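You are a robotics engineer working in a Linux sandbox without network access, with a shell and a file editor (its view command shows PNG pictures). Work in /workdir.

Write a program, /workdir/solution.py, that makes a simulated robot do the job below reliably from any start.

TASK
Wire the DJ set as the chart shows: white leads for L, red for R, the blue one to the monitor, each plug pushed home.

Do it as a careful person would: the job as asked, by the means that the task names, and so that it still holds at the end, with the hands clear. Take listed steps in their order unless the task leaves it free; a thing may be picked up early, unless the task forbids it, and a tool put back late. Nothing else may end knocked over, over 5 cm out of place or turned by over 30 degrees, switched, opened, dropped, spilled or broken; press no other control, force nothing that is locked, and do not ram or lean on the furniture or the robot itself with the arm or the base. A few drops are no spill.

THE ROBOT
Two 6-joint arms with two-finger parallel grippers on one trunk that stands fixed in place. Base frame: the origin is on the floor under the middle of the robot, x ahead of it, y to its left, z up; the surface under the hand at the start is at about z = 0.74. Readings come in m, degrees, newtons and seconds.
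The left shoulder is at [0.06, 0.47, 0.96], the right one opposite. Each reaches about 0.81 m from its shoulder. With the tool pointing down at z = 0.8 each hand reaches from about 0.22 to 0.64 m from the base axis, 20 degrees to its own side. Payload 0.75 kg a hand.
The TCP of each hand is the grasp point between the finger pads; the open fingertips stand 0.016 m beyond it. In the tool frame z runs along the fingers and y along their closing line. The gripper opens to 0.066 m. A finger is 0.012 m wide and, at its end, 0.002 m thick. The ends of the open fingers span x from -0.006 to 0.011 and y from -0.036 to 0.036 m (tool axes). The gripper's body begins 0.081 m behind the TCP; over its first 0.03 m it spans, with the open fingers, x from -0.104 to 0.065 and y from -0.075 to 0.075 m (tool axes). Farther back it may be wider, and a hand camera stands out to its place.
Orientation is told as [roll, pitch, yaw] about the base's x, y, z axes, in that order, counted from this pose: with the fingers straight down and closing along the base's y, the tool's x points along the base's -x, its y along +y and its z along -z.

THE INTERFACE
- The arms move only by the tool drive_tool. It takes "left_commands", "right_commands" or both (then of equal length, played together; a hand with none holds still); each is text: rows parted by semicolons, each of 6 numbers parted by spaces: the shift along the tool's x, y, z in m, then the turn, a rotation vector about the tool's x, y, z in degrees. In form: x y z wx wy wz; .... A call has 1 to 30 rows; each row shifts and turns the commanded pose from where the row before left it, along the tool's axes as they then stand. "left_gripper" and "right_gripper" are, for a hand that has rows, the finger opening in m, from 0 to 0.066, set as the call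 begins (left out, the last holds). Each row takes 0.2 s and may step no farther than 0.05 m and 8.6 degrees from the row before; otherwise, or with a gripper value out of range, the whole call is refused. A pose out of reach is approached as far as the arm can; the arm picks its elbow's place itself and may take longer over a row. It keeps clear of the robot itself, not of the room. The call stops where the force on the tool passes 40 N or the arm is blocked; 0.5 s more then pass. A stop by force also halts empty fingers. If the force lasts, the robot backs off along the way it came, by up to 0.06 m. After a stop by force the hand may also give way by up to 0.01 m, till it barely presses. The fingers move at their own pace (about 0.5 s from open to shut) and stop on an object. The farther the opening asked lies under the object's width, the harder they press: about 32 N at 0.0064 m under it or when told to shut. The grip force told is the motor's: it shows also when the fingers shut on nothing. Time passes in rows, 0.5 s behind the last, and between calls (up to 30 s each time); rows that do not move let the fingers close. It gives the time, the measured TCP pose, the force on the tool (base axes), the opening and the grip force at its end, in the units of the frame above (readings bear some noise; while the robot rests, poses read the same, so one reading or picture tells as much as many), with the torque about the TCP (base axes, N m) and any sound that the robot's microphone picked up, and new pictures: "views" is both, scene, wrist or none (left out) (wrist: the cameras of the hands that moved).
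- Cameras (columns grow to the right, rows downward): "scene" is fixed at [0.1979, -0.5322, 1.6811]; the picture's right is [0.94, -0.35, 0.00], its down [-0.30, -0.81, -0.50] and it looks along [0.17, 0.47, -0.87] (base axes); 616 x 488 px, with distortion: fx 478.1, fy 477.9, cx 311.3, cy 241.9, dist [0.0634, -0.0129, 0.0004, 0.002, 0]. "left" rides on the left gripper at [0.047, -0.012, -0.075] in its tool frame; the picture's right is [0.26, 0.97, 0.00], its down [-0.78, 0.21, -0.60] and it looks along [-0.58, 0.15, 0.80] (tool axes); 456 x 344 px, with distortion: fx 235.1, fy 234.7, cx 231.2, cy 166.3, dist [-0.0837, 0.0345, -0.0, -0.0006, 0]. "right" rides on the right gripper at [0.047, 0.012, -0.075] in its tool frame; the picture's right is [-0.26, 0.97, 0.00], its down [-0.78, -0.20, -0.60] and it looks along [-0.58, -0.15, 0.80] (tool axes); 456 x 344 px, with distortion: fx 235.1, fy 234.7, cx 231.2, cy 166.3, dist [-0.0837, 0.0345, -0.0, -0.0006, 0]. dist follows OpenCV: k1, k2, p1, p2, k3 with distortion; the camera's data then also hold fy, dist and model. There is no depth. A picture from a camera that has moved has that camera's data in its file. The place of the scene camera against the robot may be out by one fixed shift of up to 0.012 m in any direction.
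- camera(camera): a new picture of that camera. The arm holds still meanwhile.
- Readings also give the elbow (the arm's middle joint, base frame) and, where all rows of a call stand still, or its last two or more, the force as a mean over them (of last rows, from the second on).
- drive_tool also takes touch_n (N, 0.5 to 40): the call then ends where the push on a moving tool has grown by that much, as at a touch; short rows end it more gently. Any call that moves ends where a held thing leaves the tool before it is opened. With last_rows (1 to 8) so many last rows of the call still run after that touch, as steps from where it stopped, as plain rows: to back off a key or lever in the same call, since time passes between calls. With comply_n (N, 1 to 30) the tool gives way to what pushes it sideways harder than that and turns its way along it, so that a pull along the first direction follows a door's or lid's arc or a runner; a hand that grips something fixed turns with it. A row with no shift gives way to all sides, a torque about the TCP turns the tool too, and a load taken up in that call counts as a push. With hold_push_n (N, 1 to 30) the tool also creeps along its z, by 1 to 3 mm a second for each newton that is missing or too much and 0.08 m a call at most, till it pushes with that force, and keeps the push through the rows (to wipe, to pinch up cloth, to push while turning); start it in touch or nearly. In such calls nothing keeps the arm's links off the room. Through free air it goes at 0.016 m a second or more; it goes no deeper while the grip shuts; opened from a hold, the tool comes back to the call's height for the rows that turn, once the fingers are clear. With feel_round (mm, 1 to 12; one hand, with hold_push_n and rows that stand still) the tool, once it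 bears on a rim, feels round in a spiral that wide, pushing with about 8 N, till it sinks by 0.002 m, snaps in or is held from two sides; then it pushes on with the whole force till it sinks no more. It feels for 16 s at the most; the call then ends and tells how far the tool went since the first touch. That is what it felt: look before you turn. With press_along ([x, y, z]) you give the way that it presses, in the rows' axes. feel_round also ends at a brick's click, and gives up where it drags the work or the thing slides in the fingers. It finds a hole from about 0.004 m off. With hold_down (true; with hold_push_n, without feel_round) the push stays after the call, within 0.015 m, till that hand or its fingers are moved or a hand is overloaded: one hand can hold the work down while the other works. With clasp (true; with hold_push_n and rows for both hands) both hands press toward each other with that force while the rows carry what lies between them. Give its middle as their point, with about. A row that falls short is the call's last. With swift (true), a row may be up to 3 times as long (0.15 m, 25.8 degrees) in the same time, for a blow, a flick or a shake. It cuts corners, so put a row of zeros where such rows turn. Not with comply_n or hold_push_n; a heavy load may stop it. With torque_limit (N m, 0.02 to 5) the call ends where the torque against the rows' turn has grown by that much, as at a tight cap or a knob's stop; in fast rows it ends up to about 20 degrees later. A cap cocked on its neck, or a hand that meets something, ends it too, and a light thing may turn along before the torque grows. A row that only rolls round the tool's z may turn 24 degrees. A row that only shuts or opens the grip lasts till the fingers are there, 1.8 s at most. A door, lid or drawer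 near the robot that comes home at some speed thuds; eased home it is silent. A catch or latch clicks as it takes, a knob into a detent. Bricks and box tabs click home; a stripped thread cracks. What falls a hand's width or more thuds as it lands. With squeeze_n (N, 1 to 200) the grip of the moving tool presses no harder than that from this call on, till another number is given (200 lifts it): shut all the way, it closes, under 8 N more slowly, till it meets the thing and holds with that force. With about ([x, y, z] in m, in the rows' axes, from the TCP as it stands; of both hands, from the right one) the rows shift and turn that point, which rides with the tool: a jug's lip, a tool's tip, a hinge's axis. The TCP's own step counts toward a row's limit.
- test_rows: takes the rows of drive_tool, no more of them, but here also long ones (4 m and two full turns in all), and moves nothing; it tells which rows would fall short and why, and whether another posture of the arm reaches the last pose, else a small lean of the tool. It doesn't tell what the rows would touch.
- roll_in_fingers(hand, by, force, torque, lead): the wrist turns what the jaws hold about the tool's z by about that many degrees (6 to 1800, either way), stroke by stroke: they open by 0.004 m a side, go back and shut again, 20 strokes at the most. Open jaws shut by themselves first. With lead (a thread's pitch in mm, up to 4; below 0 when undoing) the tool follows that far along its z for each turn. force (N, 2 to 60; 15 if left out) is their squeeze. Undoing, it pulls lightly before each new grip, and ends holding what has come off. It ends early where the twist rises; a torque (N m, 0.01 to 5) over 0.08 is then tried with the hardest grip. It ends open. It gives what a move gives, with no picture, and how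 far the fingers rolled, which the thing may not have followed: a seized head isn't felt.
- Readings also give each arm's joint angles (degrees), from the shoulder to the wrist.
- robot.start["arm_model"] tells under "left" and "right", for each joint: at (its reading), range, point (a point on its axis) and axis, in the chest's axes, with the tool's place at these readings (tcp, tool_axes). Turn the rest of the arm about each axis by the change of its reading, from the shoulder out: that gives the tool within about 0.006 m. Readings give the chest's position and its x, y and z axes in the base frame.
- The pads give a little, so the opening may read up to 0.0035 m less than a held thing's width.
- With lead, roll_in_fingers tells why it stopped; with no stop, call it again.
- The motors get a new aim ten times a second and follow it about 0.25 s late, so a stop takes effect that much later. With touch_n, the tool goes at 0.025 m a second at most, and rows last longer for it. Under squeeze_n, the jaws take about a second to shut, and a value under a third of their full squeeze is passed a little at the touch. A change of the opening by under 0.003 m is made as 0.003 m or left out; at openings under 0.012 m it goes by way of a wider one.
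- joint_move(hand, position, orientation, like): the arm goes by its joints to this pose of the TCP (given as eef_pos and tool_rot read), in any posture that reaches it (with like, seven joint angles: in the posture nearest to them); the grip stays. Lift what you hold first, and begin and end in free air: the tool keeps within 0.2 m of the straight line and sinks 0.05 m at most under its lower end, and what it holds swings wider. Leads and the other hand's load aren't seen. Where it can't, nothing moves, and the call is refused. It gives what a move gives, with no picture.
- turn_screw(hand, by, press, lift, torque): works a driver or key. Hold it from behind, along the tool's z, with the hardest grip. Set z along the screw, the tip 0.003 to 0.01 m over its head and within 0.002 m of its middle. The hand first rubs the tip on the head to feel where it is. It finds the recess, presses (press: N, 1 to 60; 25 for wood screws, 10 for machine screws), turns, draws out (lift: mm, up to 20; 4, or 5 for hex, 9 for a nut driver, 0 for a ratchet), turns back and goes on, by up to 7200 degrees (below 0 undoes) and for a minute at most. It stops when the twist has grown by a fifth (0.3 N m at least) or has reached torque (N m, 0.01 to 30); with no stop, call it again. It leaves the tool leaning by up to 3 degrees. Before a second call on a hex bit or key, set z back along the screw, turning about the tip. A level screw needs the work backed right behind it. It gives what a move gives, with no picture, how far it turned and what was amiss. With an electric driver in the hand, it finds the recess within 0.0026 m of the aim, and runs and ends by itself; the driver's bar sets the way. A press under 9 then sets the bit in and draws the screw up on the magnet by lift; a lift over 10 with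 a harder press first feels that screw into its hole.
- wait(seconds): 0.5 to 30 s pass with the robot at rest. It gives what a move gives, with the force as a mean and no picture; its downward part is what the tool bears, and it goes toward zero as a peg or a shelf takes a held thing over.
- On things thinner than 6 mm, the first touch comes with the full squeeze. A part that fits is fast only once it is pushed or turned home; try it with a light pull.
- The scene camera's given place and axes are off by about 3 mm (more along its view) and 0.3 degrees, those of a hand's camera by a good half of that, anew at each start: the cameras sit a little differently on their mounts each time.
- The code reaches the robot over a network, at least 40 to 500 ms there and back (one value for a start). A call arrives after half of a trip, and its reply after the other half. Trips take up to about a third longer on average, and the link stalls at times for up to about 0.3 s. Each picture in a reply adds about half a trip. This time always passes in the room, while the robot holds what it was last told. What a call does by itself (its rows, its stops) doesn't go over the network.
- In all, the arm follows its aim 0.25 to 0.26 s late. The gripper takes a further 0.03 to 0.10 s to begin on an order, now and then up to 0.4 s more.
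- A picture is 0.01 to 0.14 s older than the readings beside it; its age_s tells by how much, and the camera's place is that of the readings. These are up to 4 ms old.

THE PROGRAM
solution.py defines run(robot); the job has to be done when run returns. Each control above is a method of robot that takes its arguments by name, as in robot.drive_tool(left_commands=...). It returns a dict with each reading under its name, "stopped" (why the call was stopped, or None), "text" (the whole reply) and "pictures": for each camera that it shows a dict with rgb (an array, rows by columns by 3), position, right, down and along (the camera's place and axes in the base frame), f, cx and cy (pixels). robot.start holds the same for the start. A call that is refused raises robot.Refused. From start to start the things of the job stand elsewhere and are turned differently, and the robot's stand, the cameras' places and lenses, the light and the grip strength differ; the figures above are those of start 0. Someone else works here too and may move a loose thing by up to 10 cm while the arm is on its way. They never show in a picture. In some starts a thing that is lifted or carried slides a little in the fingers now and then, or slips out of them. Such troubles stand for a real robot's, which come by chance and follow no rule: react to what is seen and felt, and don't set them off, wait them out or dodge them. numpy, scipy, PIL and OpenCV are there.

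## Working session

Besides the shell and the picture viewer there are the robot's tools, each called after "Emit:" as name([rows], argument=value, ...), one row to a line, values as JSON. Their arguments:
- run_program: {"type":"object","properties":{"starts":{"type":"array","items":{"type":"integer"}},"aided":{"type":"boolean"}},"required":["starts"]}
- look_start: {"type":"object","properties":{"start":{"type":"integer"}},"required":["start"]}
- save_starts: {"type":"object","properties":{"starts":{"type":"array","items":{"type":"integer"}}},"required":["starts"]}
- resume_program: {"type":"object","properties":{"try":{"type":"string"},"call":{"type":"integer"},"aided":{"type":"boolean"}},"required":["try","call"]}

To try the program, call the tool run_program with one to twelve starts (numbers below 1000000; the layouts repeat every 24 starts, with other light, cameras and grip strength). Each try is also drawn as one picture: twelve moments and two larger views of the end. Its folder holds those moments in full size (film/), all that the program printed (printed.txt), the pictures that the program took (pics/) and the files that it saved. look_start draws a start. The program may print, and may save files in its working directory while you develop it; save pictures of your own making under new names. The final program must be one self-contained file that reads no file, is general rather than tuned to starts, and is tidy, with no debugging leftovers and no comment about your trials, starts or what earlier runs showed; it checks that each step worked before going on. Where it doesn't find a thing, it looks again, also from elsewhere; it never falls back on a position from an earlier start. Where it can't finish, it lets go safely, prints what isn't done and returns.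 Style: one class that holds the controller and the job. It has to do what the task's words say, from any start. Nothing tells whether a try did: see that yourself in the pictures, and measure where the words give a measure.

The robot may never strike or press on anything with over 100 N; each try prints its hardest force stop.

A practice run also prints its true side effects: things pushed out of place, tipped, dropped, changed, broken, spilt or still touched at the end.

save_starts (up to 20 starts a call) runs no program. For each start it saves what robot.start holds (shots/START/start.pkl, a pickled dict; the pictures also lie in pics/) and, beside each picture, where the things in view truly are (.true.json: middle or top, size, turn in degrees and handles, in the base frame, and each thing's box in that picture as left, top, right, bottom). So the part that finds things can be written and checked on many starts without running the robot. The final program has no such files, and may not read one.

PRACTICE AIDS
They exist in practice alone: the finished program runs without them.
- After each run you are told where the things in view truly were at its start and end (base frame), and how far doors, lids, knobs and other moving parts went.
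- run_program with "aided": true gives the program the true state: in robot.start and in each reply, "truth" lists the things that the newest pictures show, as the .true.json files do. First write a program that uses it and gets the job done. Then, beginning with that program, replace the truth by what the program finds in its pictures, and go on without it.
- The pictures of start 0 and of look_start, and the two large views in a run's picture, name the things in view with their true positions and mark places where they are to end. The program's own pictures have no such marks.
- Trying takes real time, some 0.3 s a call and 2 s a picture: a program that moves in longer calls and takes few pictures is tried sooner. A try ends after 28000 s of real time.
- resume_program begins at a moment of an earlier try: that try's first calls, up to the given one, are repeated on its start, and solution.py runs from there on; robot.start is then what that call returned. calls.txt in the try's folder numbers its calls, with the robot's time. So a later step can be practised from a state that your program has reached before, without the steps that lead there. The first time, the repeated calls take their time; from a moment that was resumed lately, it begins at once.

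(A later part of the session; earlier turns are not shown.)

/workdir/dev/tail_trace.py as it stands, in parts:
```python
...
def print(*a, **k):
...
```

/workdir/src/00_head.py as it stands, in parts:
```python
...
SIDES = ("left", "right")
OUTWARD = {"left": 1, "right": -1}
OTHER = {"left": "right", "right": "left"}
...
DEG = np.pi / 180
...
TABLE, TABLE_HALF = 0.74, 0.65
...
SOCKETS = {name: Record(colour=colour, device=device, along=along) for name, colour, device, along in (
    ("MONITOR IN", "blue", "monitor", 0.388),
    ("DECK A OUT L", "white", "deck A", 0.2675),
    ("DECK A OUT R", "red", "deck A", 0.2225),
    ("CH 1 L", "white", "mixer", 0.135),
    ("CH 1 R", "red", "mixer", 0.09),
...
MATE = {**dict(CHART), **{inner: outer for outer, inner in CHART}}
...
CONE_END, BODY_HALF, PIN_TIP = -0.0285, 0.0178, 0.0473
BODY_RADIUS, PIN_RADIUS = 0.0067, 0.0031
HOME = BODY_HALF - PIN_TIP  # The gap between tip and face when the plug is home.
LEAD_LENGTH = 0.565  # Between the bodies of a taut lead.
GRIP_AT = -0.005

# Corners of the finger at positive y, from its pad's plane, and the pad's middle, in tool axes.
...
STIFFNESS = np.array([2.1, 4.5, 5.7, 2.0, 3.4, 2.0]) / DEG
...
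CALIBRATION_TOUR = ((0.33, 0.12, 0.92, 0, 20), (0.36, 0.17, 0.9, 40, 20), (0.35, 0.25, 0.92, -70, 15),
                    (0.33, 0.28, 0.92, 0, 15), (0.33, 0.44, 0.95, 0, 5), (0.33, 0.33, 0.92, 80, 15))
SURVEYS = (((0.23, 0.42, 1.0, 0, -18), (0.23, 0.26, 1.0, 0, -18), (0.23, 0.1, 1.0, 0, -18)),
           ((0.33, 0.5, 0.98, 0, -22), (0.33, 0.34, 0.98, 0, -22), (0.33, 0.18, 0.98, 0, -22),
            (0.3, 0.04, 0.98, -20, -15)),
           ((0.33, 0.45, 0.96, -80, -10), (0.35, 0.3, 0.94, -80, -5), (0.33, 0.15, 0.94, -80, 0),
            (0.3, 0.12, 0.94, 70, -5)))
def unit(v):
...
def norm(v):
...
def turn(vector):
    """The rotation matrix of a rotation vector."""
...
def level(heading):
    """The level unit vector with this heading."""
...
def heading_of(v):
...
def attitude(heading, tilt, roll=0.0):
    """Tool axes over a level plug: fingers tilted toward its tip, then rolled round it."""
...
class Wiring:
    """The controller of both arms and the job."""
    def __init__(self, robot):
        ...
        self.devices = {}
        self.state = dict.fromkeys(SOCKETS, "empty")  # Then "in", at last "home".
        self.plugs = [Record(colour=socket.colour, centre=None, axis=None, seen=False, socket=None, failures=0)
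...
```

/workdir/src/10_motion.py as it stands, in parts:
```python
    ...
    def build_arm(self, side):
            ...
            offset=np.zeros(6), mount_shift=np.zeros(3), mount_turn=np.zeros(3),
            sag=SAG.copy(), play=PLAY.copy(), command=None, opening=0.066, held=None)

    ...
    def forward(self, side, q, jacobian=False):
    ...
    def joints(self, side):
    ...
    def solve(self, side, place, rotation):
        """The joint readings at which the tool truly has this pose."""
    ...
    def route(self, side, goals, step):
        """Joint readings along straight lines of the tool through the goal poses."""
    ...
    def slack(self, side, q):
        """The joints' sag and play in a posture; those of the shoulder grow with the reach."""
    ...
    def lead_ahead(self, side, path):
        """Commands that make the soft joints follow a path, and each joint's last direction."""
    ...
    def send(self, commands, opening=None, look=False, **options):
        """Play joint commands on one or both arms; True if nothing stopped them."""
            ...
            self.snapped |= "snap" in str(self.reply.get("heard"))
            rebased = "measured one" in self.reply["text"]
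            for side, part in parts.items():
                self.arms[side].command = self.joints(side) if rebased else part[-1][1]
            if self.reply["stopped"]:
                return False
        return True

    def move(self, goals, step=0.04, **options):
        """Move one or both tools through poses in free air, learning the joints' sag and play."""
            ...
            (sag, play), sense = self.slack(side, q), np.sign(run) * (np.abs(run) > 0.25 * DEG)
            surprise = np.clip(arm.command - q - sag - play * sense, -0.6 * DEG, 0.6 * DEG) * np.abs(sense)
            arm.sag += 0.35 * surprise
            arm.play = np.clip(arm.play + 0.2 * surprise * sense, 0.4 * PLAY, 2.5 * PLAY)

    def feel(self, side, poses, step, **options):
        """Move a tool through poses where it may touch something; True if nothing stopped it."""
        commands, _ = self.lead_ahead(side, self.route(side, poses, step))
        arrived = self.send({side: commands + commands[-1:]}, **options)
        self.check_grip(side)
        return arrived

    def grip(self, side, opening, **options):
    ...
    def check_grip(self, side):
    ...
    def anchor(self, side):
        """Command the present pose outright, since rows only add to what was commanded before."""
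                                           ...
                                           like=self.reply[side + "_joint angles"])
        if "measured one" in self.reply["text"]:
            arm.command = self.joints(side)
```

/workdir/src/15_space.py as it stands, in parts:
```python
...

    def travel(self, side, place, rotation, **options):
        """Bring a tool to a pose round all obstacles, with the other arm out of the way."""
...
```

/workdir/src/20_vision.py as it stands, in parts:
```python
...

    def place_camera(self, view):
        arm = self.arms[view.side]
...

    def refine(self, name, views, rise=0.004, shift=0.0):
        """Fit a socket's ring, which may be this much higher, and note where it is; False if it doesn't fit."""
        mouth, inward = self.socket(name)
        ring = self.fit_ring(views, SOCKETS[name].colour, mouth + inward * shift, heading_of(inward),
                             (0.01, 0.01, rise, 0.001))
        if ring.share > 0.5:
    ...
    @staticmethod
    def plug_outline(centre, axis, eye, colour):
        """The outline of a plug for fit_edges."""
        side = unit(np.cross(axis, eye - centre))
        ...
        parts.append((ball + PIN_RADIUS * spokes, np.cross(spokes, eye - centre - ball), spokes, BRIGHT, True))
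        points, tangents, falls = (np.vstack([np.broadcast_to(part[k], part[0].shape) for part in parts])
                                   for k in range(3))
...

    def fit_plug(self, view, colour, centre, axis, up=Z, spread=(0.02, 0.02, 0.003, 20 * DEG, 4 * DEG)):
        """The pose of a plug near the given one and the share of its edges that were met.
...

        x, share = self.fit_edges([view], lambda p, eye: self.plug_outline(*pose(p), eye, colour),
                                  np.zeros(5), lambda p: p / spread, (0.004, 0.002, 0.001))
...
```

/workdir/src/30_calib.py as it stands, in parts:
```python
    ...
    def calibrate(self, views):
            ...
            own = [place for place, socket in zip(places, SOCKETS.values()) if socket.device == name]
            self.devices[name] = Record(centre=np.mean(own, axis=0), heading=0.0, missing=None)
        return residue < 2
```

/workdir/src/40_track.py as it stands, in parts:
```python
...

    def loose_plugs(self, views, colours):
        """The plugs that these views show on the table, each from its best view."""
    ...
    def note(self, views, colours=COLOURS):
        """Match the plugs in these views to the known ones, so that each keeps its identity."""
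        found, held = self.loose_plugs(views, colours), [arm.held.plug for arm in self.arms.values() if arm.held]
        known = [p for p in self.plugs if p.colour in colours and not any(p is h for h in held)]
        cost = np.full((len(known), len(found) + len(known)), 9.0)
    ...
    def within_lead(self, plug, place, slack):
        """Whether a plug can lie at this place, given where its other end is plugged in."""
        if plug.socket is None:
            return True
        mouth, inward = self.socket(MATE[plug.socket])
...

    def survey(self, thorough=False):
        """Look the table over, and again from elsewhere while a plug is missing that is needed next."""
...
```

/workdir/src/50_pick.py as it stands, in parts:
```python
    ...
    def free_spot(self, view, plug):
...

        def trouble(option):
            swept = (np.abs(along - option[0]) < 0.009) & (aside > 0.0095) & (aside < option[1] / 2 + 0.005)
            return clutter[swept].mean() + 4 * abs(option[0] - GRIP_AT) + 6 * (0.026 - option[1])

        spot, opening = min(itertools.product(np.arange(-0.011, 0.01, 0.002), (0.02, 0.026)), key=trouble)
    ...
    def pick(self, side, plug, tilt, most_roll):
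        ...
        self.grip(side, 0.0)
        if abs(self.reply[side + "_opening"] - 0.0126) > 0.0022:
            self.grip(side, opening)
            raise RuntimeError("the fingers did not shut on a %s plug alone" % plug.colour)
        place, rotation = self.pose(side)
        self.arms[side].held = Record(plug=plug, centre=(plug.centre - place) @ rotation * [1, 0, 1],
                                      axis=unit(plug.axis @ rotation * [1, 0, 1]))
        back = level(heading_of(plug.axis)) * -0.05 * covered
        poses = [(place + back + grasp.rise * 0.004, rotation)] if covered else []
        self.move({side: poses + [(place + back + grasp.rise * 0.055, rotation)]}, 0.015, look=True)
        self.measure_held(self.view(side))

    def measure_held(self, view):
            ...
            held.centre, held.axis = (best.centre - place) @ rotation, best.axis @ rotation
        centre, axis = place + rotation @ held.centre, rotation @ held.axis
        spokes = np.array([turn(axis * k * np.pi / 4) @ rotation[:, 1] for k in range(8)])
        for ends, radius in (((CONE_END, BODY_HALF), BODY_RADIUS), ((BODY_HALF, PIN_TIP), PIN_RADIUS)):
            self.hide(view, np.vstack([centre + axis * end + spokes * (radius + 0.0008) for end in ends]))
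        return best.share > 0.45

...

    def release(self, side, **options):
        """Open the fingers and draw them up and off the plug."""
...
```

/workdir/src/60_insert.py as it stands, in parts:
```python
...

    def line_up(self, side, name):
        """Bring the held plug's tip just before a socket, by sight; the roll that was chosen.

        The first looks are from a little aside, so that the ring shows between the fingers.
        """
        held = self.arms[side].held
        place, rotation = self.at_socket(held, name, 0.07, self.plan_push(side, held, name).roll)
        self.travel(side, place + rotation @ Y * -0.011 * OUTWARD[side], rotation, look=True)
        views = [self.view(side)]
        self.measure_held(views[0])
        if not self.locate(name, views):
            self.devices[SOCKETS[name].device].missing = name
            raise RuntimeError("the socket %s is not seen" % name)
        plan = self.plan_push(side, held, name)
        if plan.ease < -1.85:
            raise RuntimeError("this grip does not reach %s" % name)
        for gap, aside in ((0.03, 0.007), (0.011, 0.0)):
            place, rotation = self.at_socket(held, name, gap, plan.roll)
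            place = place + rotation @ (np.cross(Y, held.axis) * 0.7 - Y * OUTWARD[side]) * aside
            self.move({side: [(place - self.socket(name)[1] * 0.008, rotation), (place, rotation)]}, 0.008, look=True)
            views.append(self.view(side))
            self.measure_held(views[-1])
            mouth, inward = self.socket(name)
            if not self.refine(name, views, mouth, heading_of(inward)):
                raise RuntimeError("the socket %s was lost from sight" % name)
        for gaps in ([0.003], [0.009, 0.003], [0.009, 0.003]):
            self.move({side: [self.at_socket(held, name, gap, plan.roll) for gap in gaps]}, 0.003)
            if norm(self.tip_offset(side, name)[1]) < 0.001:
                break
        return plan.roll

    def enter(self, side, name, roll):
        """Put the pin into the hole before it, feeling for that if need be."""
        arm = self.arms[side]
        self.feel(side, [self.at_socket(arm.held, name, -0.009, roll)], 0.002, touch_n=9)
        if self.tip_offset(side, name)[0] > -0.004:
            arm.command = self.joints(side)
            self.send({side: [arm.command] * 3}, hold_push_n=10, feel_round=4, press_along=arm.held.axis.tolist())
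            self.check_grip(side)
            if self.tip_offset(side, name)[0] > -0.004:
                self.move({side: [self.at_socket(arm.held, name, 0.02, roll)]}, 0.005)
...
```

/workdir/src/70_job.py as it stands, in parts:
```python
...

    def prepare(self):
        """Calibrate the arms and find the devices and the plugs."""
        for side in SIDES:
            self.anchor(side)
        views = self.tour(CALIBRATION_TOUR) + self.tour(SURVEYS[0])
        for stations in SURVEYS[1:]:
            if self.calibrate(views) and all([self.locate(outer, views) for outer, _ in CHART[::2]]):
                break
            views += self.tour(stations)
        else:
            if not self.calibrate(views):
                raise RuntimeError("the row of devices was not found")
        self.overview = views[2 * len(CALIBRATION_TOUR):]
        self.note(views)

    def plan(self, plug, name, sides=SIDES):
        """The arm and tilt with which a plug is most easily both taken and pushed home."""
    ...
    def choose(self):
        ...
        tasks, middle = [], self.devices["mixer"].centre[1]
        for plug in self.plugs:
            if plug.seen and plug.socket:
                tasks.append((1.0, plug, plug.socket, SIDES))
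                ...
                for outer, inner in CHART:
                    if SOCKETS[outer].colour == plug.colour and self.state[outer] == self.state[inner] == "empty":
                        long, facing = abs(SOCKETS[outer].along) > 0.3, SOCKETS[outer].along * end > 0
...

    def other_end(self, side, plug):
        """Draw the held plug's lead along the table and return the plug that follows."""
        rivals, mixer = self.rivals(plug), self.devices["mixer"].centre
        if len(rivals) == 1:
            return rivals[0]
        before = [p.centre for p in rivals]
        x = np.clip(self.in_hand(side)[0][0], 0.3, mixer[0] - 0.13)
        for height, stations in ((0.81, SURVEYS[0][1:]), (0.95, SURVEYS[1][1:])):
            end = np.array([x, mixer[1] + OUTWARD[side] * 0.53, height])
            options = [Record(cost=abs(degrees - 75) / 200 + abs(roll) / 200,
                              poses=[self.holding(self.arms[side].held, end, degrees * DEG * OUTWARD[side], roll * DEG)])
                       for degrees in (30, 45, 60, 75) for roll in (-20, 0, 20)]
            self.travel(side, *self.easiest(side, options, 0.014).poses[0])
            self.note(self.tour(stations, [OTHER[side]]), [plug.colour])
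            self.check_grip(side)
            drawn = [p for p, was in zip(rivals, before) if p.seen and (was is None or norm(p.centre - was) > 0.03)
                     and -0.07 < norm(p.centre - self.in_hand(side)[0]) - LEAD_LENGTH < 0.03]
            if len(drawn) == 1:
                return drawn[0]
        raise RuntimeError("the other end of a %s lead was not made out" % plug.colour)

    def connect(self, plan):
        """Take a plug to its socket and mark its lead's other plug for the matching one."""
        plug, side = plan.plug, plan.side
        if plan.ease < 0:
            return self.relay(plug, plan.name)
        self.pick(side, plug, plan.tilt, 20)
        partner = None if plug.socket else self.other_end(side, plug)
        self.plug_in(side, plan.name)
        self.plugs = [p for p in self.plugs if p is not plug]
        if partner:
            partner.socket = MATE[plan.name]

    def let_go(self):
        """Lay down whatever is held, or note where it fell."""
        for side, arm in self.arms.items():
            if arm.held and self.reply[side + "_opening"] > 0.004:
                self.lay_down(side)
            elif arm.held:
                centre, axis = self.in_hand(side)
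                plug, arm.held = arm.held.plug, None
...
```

View /workdir/v/a2.png

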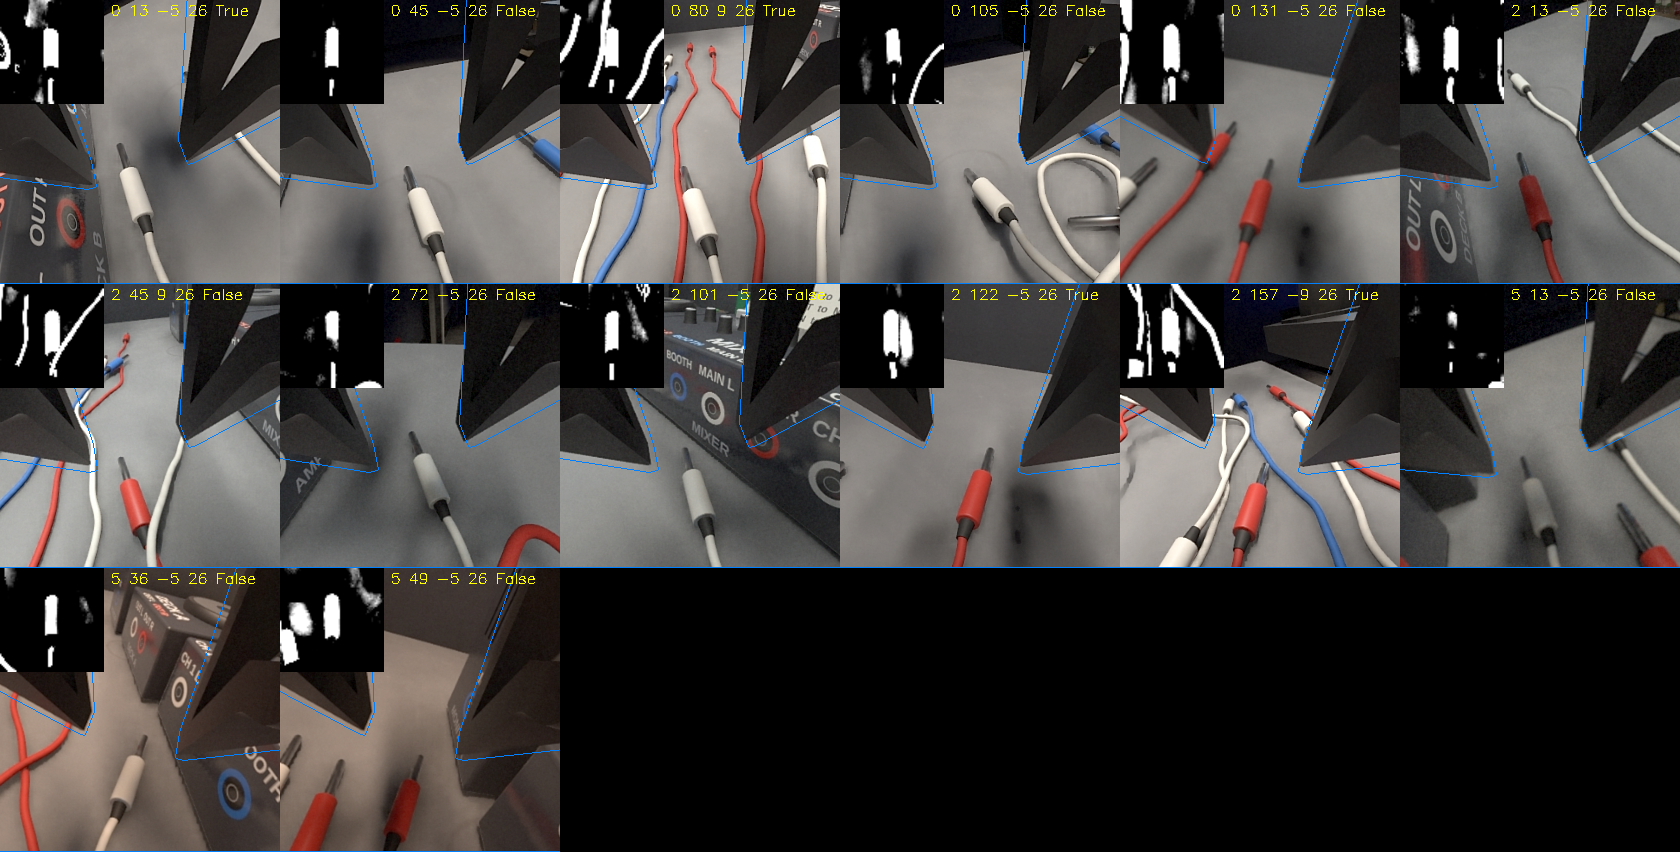

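```bash
cd /workdir/src; cp -r /workdir/src /workdir/dev/src_013; python3 - <<'E'
def edit(f,*pairs):
    s=open(f).read()
    for a,b in pairs:
        assert s.count(a)==1,(f,a,s.count(a))
        s=s.replace(a,b)
    open(f,'w').write(s)
def cut(f,a,b,new):
    s=open(f).read(); i=s.index(a); j=s.index(b,i) if b else len(s)
    open(f,'w').write(s[:i]+new+s[j:])

edit('00_head.py',
('GRIP_AT = -0.005\n','GRIP_AT, SHOVE_AT = -0.005, -0.029  # Where the pads hold the body, and where they lie behind it.\n'),
('''dict.fromkeys(SOCKETS, "empty")  # Then "in", at last "home".''','''dict.fromkeys(SOCKETS, "empty")  # Then "in", "home" and at last "checked".
        self.checks = dict.fromkeys(SOCKETS, 0)'''),
('command=None, opening=0.066, held=None)','command=None, adrift=True, opening=0.066, held=None)'))

edit('10_motion.py',
('''            rebased = "measured one" in self.reply["text"]
            for side, part in parts.items():
                self.arms[side].command = self.joints(side) if rebased else part[-1][1]
''','''            rebased = "measured one" in self.reply["text"]
            for side, part in parts.items():
                self.arms[side].command = self.joints(side) if rebased else part[-1][1]
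                self.arms[side].adrift |= rebased or bool(self.reply["stopped"])
'''),
('''* np.abs(sense)
            arm.sag += 0.35 * surprise
''','''* np.abs(sense)
            surprise *= not arm.adrift
            arm.sag += 0.35 * surprise
'''),
('''        """Move a tool through poses where it may touch something; True if nothing stopped it."""
        commands, _ = self.lead_ahead(side, self.route(side, poses, step))
        arrived = self.send({side: commands + commands[-1:]}, **options)
        self.check_grip(side)
        return arrived
''','''        """Move a tool through poses where it may touch something."""
        commands, _ = self.lead_ahead(side, self.route(side, poses, step))
        if not self.send({side: commands + commands[-1:]}, **options):
            raise RuntimeError(self.reply["stopped"])
        self.check_grip(side)
'''),
('''        if "measured one" in self.reply["text"]:
            arm.command = self.joints(side)
''','''        arm.adrift = "measured one" in self.reply["text"]
        if arm.adrift:
            arm.command = self.joints(side)
'''))

edit('15_space.py',
('''    def travel(self''','''    def viewpoint(self, side, point, short):
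        """A pose from which a hand's camera sees a point well, at least this much short of it."""
        shoulder = self.arms[side].shoulder * [1, 1, 0]
        away = point * [1, 1, 0] - shoulder
        reach = np.clip(norm(away) - short, 0.22, 0.47)
        tilt = np.clip(np.arctan2(norm(away) - reach + 0.03, 0.3) - 45 * DEG, -25 * DEG, 15 * DEG)
        return shoulder + unit(away) * reach + Z * 0.97, attitude(heading_of(away), tilt)

    def travel(self'''))

edit('20_vision.py',
('''    def refine(self, name, views, rise=0.004, shift=0.0):''','''    def refine(self, name, views, rise=0.004):'''),
('''mouth + inward * shift, heading_of(inward),
                             (0.01, 0.01, rise, 0.001))''','''mouth, heading_of(inward), (0.01, 0.01, rise, 0.001))'''),
('''    def place_camera(self, view):''','''    def hide_plug(self, view, centre, axis, parts=((CONE_END, BODY_HALF, BODY_RADIUS), (BODY_HALF, PIN_TIP, PIN_RADIUS))):
        spokes = np.array([turn(axis * k * np.pi / 4) @ unit(np.cross(axis, Z)) for k in range(8)])
        for *ends, radius in parts:
            self.hide(view, np.vstack([centre + axis * end + spokes * (radius + 0.0008) for end in ends]))

    def place_camera(self, view):'''),
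('''    def plug_outline(centre, axis, eye, colour):
        """The outline of a plug for fit_edges."""''','''    def plug_outline(centre, axis, eye, colour, bare=True):
        """The outline of a plug for fit_edges, with its pin if that is bare."""'''),
('''        points, tangents, falls = (np.vstack([np.broadcast_to''','''        parts = [part for part in parts if bare or not part[4]]
        points, tangents, falls = (np.vstack([np.broadcast_to'''),
('''spread=(0.02, 0.02, 0.003, 20 * DEG, 4 * DEG)):''','''spread=(0.02, 0.02, 0.003, 20 * DEG, 4 * DEG), bare=True):'''),
('''self.plug_outline(*pose(p), eye, colour),''','''self.plug_outline(*pose(p), eye, colour, bare),'''))

edit('30_calib.py',('heading=0.0, missing=None)','heading=0.0, lost=True)'))

edit('40_track.py',
('''    def loose_plugs(self, views, colours):''','''    def look_at(self, point, short):
        """A view of a point by the nearer hand."""
        side = min(SIDES, key=lambda s: norm(point - self.arms[s].shoulder))
        self.travel(side, *self.viewpoint(side, point, short), opening=0.066, look=True)
        return self.view(side)

    def loose(self):
        """The plugs that are in no socket."""
        return [plug for plug in self.plugs if self.state.get(plug.socket, "empty") == "empty"]

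    def plugs_on_table(self, views, colours):'''),
('self.loose_plugs(views, colours)','self.plugs_on_table(views, colours)'),
('known = [p for p in self.plugs if','known = [p for p in self.loose() if'),
('''        if plug.socket is None:
            return True''','''        if plug.socket is None or self.state[MATE[plug.socket]] == "empty":
            return True'''))
cut('40_track.py','    def survey(',None,'''    def survey(self, thorough):
        """Look the table over, and again from elsewhere while a plug is missing that is needed next."""
        def missing():
            return [plug for plug in self.loose() if not plug.seen and (thorough or plug.socket)]

        self.overview = []
        for stations, short in zip(SURVEYS, (0.12, 0.03, 0.22)):
            self.overview += self.tour(stations)
            self.note(self.overview)
            for plug in missing()[:3]:
                if plug.centre is not None and not plug.seen:
                    self.overview.append(self.look_at(plug.centre, short))
                    self.note(self.overview, [plug.colour])
            if not missing():
                break

    def find_devices(self, views):
        """Locate the lost devices by an empty socket, in these views or else in new ones."""
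        for title, device in self.devices.items():
            names = [name for name in SOCKETS if SOCKETS[name].device == title and self.state[name] == "empty"]
            for short in (None, 0.22, 0.3, 0.16):
                if names and device.lost:
                    views = views + [self.look_at(device.centre, short)] if short else views
                    device.lost = not any(self.locate(name, views) for name in names)

''')

edit('50_pick.py',
('''        def trouble(option):
            swept = (np.abs(along - option[0]) < 0.009) & (aside > 0.0095) & (aside < option[1] / 2 + 0.005)
            return clutter[swept].mean() + 4 * abs(option[0] - GRIP_AT) + 6 * (0.026 - option[1])
''','''        liked = ((GRIP_AT, 0.026), (GRIP_AT, 0.026), (0.001, 0.02), (-0.011, 0.02), (0.009, 0.026))[plug.failures % 5]

        def trouble(option):
            swept = (np.abs(along - option[0]) < 0.009) & (aside > 0.0095) & (aside < option[1] / 2 + 0.005)
            return clutter[swept].mean() + (6 + 4 * plug.failures) * np.abs(np.subtract(option, liked)).sum()
'''),
('''        if abs(self.reply[side + "_opening"] - 0.0126) > 0.0022:
            self.grip(side, opening)
            raise RuntimeError("the fingers did not shut on a %s plug alone" % plug.colour)
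        place, rotation = self.pose(side)
''','''        place, rotation = self.pose(side)
        if self.reply[side + "_opening"] > 0.0148:
            self.feel(side, [(place + grasp.rise * 0.012 - plug.axis * 0.02, rotation)], 0.004)
        if abs(self.reply[side + "_opening"] - 0.0126) > 0.0022:
            self.release(side)
            raise RuntimeError("the fingers did not shut on a %s plug alone" % plug.colour)
'''),
('''        centre, axis = place + rotation @ held.centre, rotation @ held.axis
        spokes = np.array([turn(axis * k * np.pi / 4) @ rotation[:, 1] for k in range(8)])
        for ends, radius in (((CONE_END, BODY_HALF), BODY_RADIUS), ((BODY_HALF, PIN_TIP), PIN_RADIUS)):
            self.hide(view, np.vstack([centre + axis * end + spokes * (radius + 0.0008) for end in ends]))
''','''        self.hide_plug(view, place + rotation @ held.centre, rotation @ held.axis)
'''))
cut('50_pick.py','    def release(',None,'''    def release(self, side):
        """Open the fingers and draw them up and off the plug."""
        self.arms[side].held = None
        self.grip(side, 0.026)
        place, rotation = self.pose(side)
        rise = unit(Z - rotation[:, 1] * rotation[2, 1])
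        back = rotation[:, 0] * [1, 1, 0] * 0.012
        self.move({side: [(place + rise * 0.02, rotation), (place + rise * 0.05 + back, rotation)]}, 0.012)

''')

cut('60_insert.py','    def line_up(',None,'''    def line_up(self, side, name):
        """Bring the held plug's tip before a socket, by sight; the roll that was chosen.

        The first looks are from a little aside, so that the ring shows between the fingers.
        """
        held, device = self.arms[side].held, self.devices[SOCKETS[name].device]
        place, rotation = self.at_socket(held, name, 0.07, self.plan_push(side, held, name).roll)
        self.travel(side, place + rotation @ Y * -0.011 * OUTWARD[side], rotation, look=True)
        views = [self.view(side)]
        self.measure_held(views[0])
        if not (self.search(name, views, 0.016, [device.heading]) and self.refine(name, views)):
            device.lost = True
            raise RuntimeError("the socket %s is not seen" % name)
        plan = self.plan_push(side, held, name)
        if plan.ease < -1.85:
            raise RuntimeError("this grip does not reach %s" % name)
        for gap, aside in ((0.03, 0.007), (0.012, 0.0)):
            place, rotation = self.at_socket(held, name, gap, plan.roll)
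            place = place + rotation @ (np.cross(Y, held.axis) * 0.7 - Y * OUTWARD[side]) * aside
            self.move({side: [(place - level(device.heading) * 0.008, rotation), (place, rotation)]}, 0.008, look=True)
            views.append(self.view(side))
            self.measure_held(views[-1])
            if not self.refine(name, views):
                raise RuntimeError("the socket %s was lost from sight" % name)
        return plan.roll

    def push(self, side, name, roll, force):
        """Push along a socket's axis: each joint is bent by just the share of the force that it bears."""
        arm, inward = self.arms[side], self.socket(name)[1]
        place, rotation = self.at_socket(arm.held, name, self.tip_offset(side, name)[0] - 0.004, roll)
        q, load = self.solve(side, place, rotation), force * (inward - 0.03 * Z)
        jacobian = self.forward(side, q + arm.offset, True)
        bend = jacobian.T @ np.r_[load, np.cross(rotation @ arm.held.centre, load)] / STIFFNESS
        sliding = np.clip(np.linalg.solve(jacobian, np.r_[inward, 0, 0, 0]) / 0.5, -1, 1)
        sag, play = self.slack(side, q)
        command = q + sag + play * sliding + bend
        self.send({side: list(np.linspace(arm.command, command, 3)[1:]) + [command]})

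    def press(self, side, name, roll, goal, force, most):
        """Push on, harder whenever the plug sticks; the force with which its gap got under goal, or None."""
        gap = self.tip_offset(side, name)[0]
        while gap > goal:
            if force > most or self.snapped or self.reply["stopped"] or self.reply[side + "_opening"] < 0.002:
                return None
            self.push(side, name, roll, force)
            before, gap = gap, self.tip_offset(side, name)[0]
            force += 4 * (before - gap < 0.0015)
        return force

    def enter(self, side, name, roll):
        """Put the pin into the hole before it; False if it only meets the face.

        Pictures tell a socket's direction better than its distance, so a touch corrects the latter.
        """
        held, device = self.arms[side].held, self.devices[SOCKETS[name].device]
        inward = level(device.heading)
        self.snapped = False
        for aside, up in ((0, 0), (0, 0), (0, 2), (0, -4), (2, 2), (-4, 0)):
            device.centre += (np.cross(Z, inward) * aside + Z * up) / 1000
            for gaps in ([0.005], [0.012, 0.005], [0.012, 0.005]):
                self.move({side: [self.at_socket(held, name, gap, roll) for gap in gaps]}, 0.003)
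                if norm(self.tip_offset(side, name)[1]) < 0.001:
                    break
            self.feel(side, [self.at_socket(held, name, -0.003, roll)], 0.002)
            if self.press(side, name, roll, -0.009, 0, 4) is not None:
                return True
            touch = self.tip_offset(side, name)[0] + 0.001
            self.move({side: [self.at_socket(held, name, max(touch, 0) + 0.012, roll)]}, 0.005, look=True)
            view = self.view(side)
            self.measure_held(view)
            sight = self.socket(name)[0] - view.place
            device.centre -= sight * touch / (sight @ inward)
        return False

    def push_home(self, side, name, roll):
        """Push the held plug until it snaps, following it if its device gives way, and ease off; its gap."""
        arm, device = self.arms[side], self.devices[SOCKETS[name].device]
        start, inward = device.centre.copy(), level(device.heading)
        self.snapped, force = False, 0
        for _ in range(8):
            force = self.press(side, name, roll, HOME - 0.004, force, 32)
            q = self.joints(side)
            self.send({side: list(np.linspace(arm.command, q + self.slack(side, q)[0], 3)[1:])}, look=True)
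            self.measure_held(self.view(side))
            beyond = HOME - self.tip_offset(side, name)[0]
            if beyond > 0.003:
                device.centre += inward * (beyond + 0.004 * (not self.snapped))
            if self.snapped or force is None or norm(device.centre - start) > 0.05:
                break
        device.lost |= norm(device.centre - start) > 0.005
        return self.tip_offset(side, name)[0]

    def plug_in(self, side, name):
        """Plug the held plug into a socket and let go of it."""
        for _ in range(2):
            roll = self.line_up(side, name)
            if not self.enter(side, name, roll):
                continue
            gap = self.push_home(side, name, roll)
            if self.snapped or gap < -0.015 or self.reply[side + "_opening"] < 0.01:
                self.state[name] = "home" if self.snapped else "in"
                return self.release(side)
            self.move({side: [self.at_socket(self.arms[side].held, name, 0.03, roll)]}, 0.005)
            break
        self.devices[SOCKETS[name].device].lost = True
        raise RuntimeError("the pin did not go into %s" % name)

    # ---- Checking ----

    def inspect(self, name, view):
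        """The gap of the plug that a view shows in a socket, or None."""
        (mouth, inward), colour = self.socket(name), SOCKETS[name].colour
        fits = [self.fit_plug(view, colour, mouth - inward * (gap + PIN_TIP), inward, Z,
                              (0.005, 0.003, 0.001, 3 * DEG, 2 * DEG), False) for gap in HOME + np.arange(-1, 5) * 0.005]
        plug = max(fits, key=lambda fit: fit.share)
        if plug.share < 0.5:
            return None
        self.hide_plug(view, plug.centre, plug.axis, [(CONE_END, BODY_HALF, BODY_RADIUS)])
        if not self.refine(name, [view], 0.001):
            return None
        lines = np.column_stack([inward, unit(plug.centre - view.place)])
        return np.linalg.lstsq(lines, self.socket(name)[0] - view.place, rcond=None)[0][0] - PIN_TIP

    def check(self, name):
        """Look how a plug sits in its socket, and push it home from behind unless it is."""
        self.checks[name] += 1
        plug = next(plug for plug in self.plugs if plug.socket == name)
        holds = [self.usual_hold(degrees * DEG, SHOVE_AT) for degrees in (20, 28, 36)]
        plan, held = max(((self.plan_push(side, held, name), held) for held in holds for side in SIDES),
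                         key=lambda pair: pair[0].ease)
        side, inward, gap = plan.side, self.socket(name)[1], None
        for back, aside, up in ((0.015, 0.0, 0.04), (0.0, 0.012, 0.07), (0.04, -0.012, 0.04)):
            place, rotation = self.at_socket(held, name, HOME + back, plan.roll)
            self.travel(side, place + np.cross(Z, inward) * aside + Z * up, rotation, opening=0.05, look=True)
            gap = self.inspect(name, self.view(side))
            if gap is not None:
                break
            if self.search(name, [self.view(side)], 0.01, [heading_of(inward)]):
                self.state[name], plug.seen = "empty", False
                plug.centre, plug.axis = np.r_[(self.socket(name)[0] - inward * 0.05)[:2], TABLE + BODY_RADIUS], inward
                raise RuntimeError("the plug has come out of %s" % name)
        if self.state[name] == "home" and (gap is None or gap < HOME + 0.003):
            self.state[name] = "checked"
            return
        gap = HOME + 0.012 if gap is None else gap
        place, rotation = self.at_socket(held, name, gap, plan.roll)
        self.move({side: [(place + Z * 0.03, rotation)]}, 0.015, opening=0.024)
        self.feel(side, [(place + Z * 0.01, rotation), (place, rotation)], 0.005)
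        self.grip(side, 0.0)
        self.arms[side].held, self.snapped = held, False
        self.press(side, name, plan.roll, HOME - 0.016, 0, 30)
        self.arms[side].held, q = None, self.joints(side)
        self.send({side: list(np.linspace(self.arms[side].command, q + self.slack(side, q)[0], 3)[1:])})
        self.state[name] = "home" if self.snapped or gap < HOME + 0.002 else "in"
        self.release(side)

''')

cut('70_job.py','    def prepare(','    def plan(','''    def prepare(self):
        """Calibrate the arms and find the devices and the plugs."""
        views = self.tour(CALIBRATION_TOUR)
        for stations in SURVEYS:
            self.overview = self.tour(stations)
            views += self.overview
            if self.calibrate(views):
                self.note(views)
                return self.find_devices(views)
        self.devices = {}
        raise RuntimeError("the row of devices was not found")

''')
edit('70_job.py',
('''        for plug in self.plugs:
            if plug.seen and plug.socket:''','''        taken = [plug.socket for plug in self.plugs]
        for plug in self.loose():
            if plug.seen and plug.socket:'''),
('''self.state[outer] == self.state[inner] == "empty":''','''outer not in taken:'''))
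cut('70_job.py','    def other_end(',None,'''    def other_end(self, side, plug):
        """Draw the held plug's lead along the table and return the plug that follows."""
        rivals, mixer, other = self.rivals(plug), self.devices["mixer"].centre, OTHER[side]
        if len(rivals) == 1:
            rivals[0].seen = False
            return rivals[0]
        before = [p.centre for p in rivals if p.centre is not None]
        end = np.array([np.clip(self.in_hand(side)[0][0], 0.3, mixer[0] - 0.13), mixer[1] + OUTWARD[side] * 0.53, 0.81])
        options = [Record(cost=abs(degrees - 75) / 200 + abs(roll) / 200,
                          poses=[self.holding(self.arms[side].held, end, degrees * DEG * OUTWARD[side], roll * DEG)])
                   for degrees in (30, 45, 60, 75) for roll in (-20, 0, 20)]
        self.travel(side, *self.easiest(side, options, 0.014).poses[0])
        for ahead, short in ((0.0, 0.14), (-0.07, 0.05), (0.07, 0.08), (0.0, 0.25)):
            point = end + X * ahead - Y * OUTWARD[side] * (LEAD_LENGTH - 0.01)
            self.move({other: self.way(other, *self.viewpoint(other, point, short))}, opening=0.066, look=True)
            self.note([self.view(other)], [plug.colour])
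            self.check_grip(side)
            drawn = [p for p in rivals if p.seen and all(norm(p.centre - was) > 0.025 for was in before)
                     and -0.07 < norm(p.centre - end) - LEAD_LENGTH < 0.03 and p.axis @ unit(p.centre - end) > 0.3]
            if len(drawn) == 1:
                return drawn[0]
        raise RuntimeError("the other end of a %s lead was not made out" % plug.colour)

    def connect(self, plan):
        """Take a plug to its socket and mark its lead's other plug for the matching one."""
        plug, side = plan.plug, plan.side
        plug.failures += 1
        if plan.ease < 0:
            return self.relay(plug, plan.name)
        self.pick(side, plug, plan.tilt, 20)
        if not plug.socket:
            self.other_end(side, plug).socket, plug.socket = MATE[plan.name], plan.name
        if self.plan_push(side, self.arms[side].held, plan.name).ease < -1.8:
            return self.lay_down(side, plan.name)
        self.plug_in(side, plan.name)

    def let_go(self):
        """Lay down whatever is held, or note where it fell, and steady an arm that was stopped."""
        for side, arm in self.arms.items():
            if arm.held and self.reply[side + "_opening"] < 0.004:
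                centre, axis = self.in_hand(side)
                plug, arm.held = arm.held.plug, None
                plug.centre, plug.axis, plug.seen = np.r_[centre[:2], TABLE + BODY_RADIUS], axis, False
            if arm.adrift:
                place, rotation = self.pose(side)
                if place[2] < 0.86:
                    self.move({side: [(place + Z * 0.04 - X * 0.02, rotation)]}, 0.012)
                self.anchor(side)
            if arm.held:
                self.lay_down(side, arm.held.plug.socket)

    def step(self):
        """Do the next piece of the job; False if none is left."""
        self.let_go()
        if not self.devices:
            self.prepare()
            return True
        unsure = [name for name, state in self.state.items() if state in ("in", "home") and self.checks[name] < 4]
        urgent = [name for name in unsure if self.state[name] == "in"]
        loose = [plug for plug in self.loose() if plug.failures < 10]
        if urgent or unsure and not loose:
            self.check((urgent or unsure)[0])
        elif loose:
            self.find_devices([])
            awaited = [plug for plug in loose if plug.socket]
            if any(plug.socket for plug in self.plugs) and not (awaited and all(plug.seen for plug in awaited)):
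                self.survey(False)
            if not self.choose():
                self.survey(True)
            plan = self.choose()
            if not plan:
                for plug in loose:
                    plug.failures += 4
                raise RuntimeError("no plug is found to go on with")
            self.connect(plan)
        return bool(unsure or loose)

    def wire(self):
        """Do the job, take the hands away and print what isn't done."""
        for _ in range(80):
            try:
                if not self.step():
                    break
            except (RuntimeError, self.robot.Refused) as setback:
                print("Setback:", setback)
        try:
            self.let_go()
            if self.devices:
                self.move({side: self.way(side, *self.station(side, *SURVEYS[0][0])) for side in SIDES})
        except (RuntimeError, self.robot.Refused) as setback:
            print("Setback:", setback)
        undone = [name for name, state in self.state.items() if state not in ("home", "checked")]
        print("Not done: " + ", ".join(undone) if undone else "All plugs are home.")


def run(robot):
    Wiring(robot).wire()
''')
E
grep -n "failures" *.py
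```

```text
00_head.py:152:        self.plugs = [Record(colour=socket.colour, centre=None, axis=None, seen=False, socket=None, failures=0)
70_job.py:54:            plan.worth = worth + (0.1 * plan.ease if plan.ease > 0 else -0.1) - 0.12 * plug.failures
70_job.py:121:                plan.plug.failures += 1Traceback (most recent call last):
  File "<stdin>", line 11, in <module>
  File "<stdin>", line 4, in edit
AssertionError: ('00_head.py', 'command=None, opening=0.066, held=None)', 0)
```

```bash
ls -t /tmp/bash_jobs.*/ | head -3; d=$(ls -td /tmp/bash_jobs.*/* | sed -n 2p); ls -la $d; grep -l "def find_devices" /tmp/bash_jobs.*/*/* 2>/dev/null | head
```

```text
2a480b785d50
total 120
drwxr-xr-x 10 agent agent  4096 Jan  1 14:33 .
drwxr-xr-x 22 root  root   4096 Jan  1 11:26 ..
drwxr-xr-x  4 agent agent  4096 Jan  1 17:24 dev
drwxr-xr-x  2 agent agent  4096 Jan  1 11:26 pics
drwxr-xr-x 29 agent agent  4096 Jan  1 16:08 runs
drwxr-xr-x 26 agent agent  4096 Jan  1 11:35 shots
-rw-r--r--  1 agent agent 79994 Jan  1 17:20 solution.py
drwxr-xr-x  2 agent agent  4096 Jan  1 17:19 src
drwxr-xr-x  2 agent agent  4096 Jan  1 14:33 src_old
drwxr-xr-x  3 agent agent  4096 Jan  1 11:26 start0
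drwxr-xr-x  2 agent agent  4096 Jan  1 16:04 v
```

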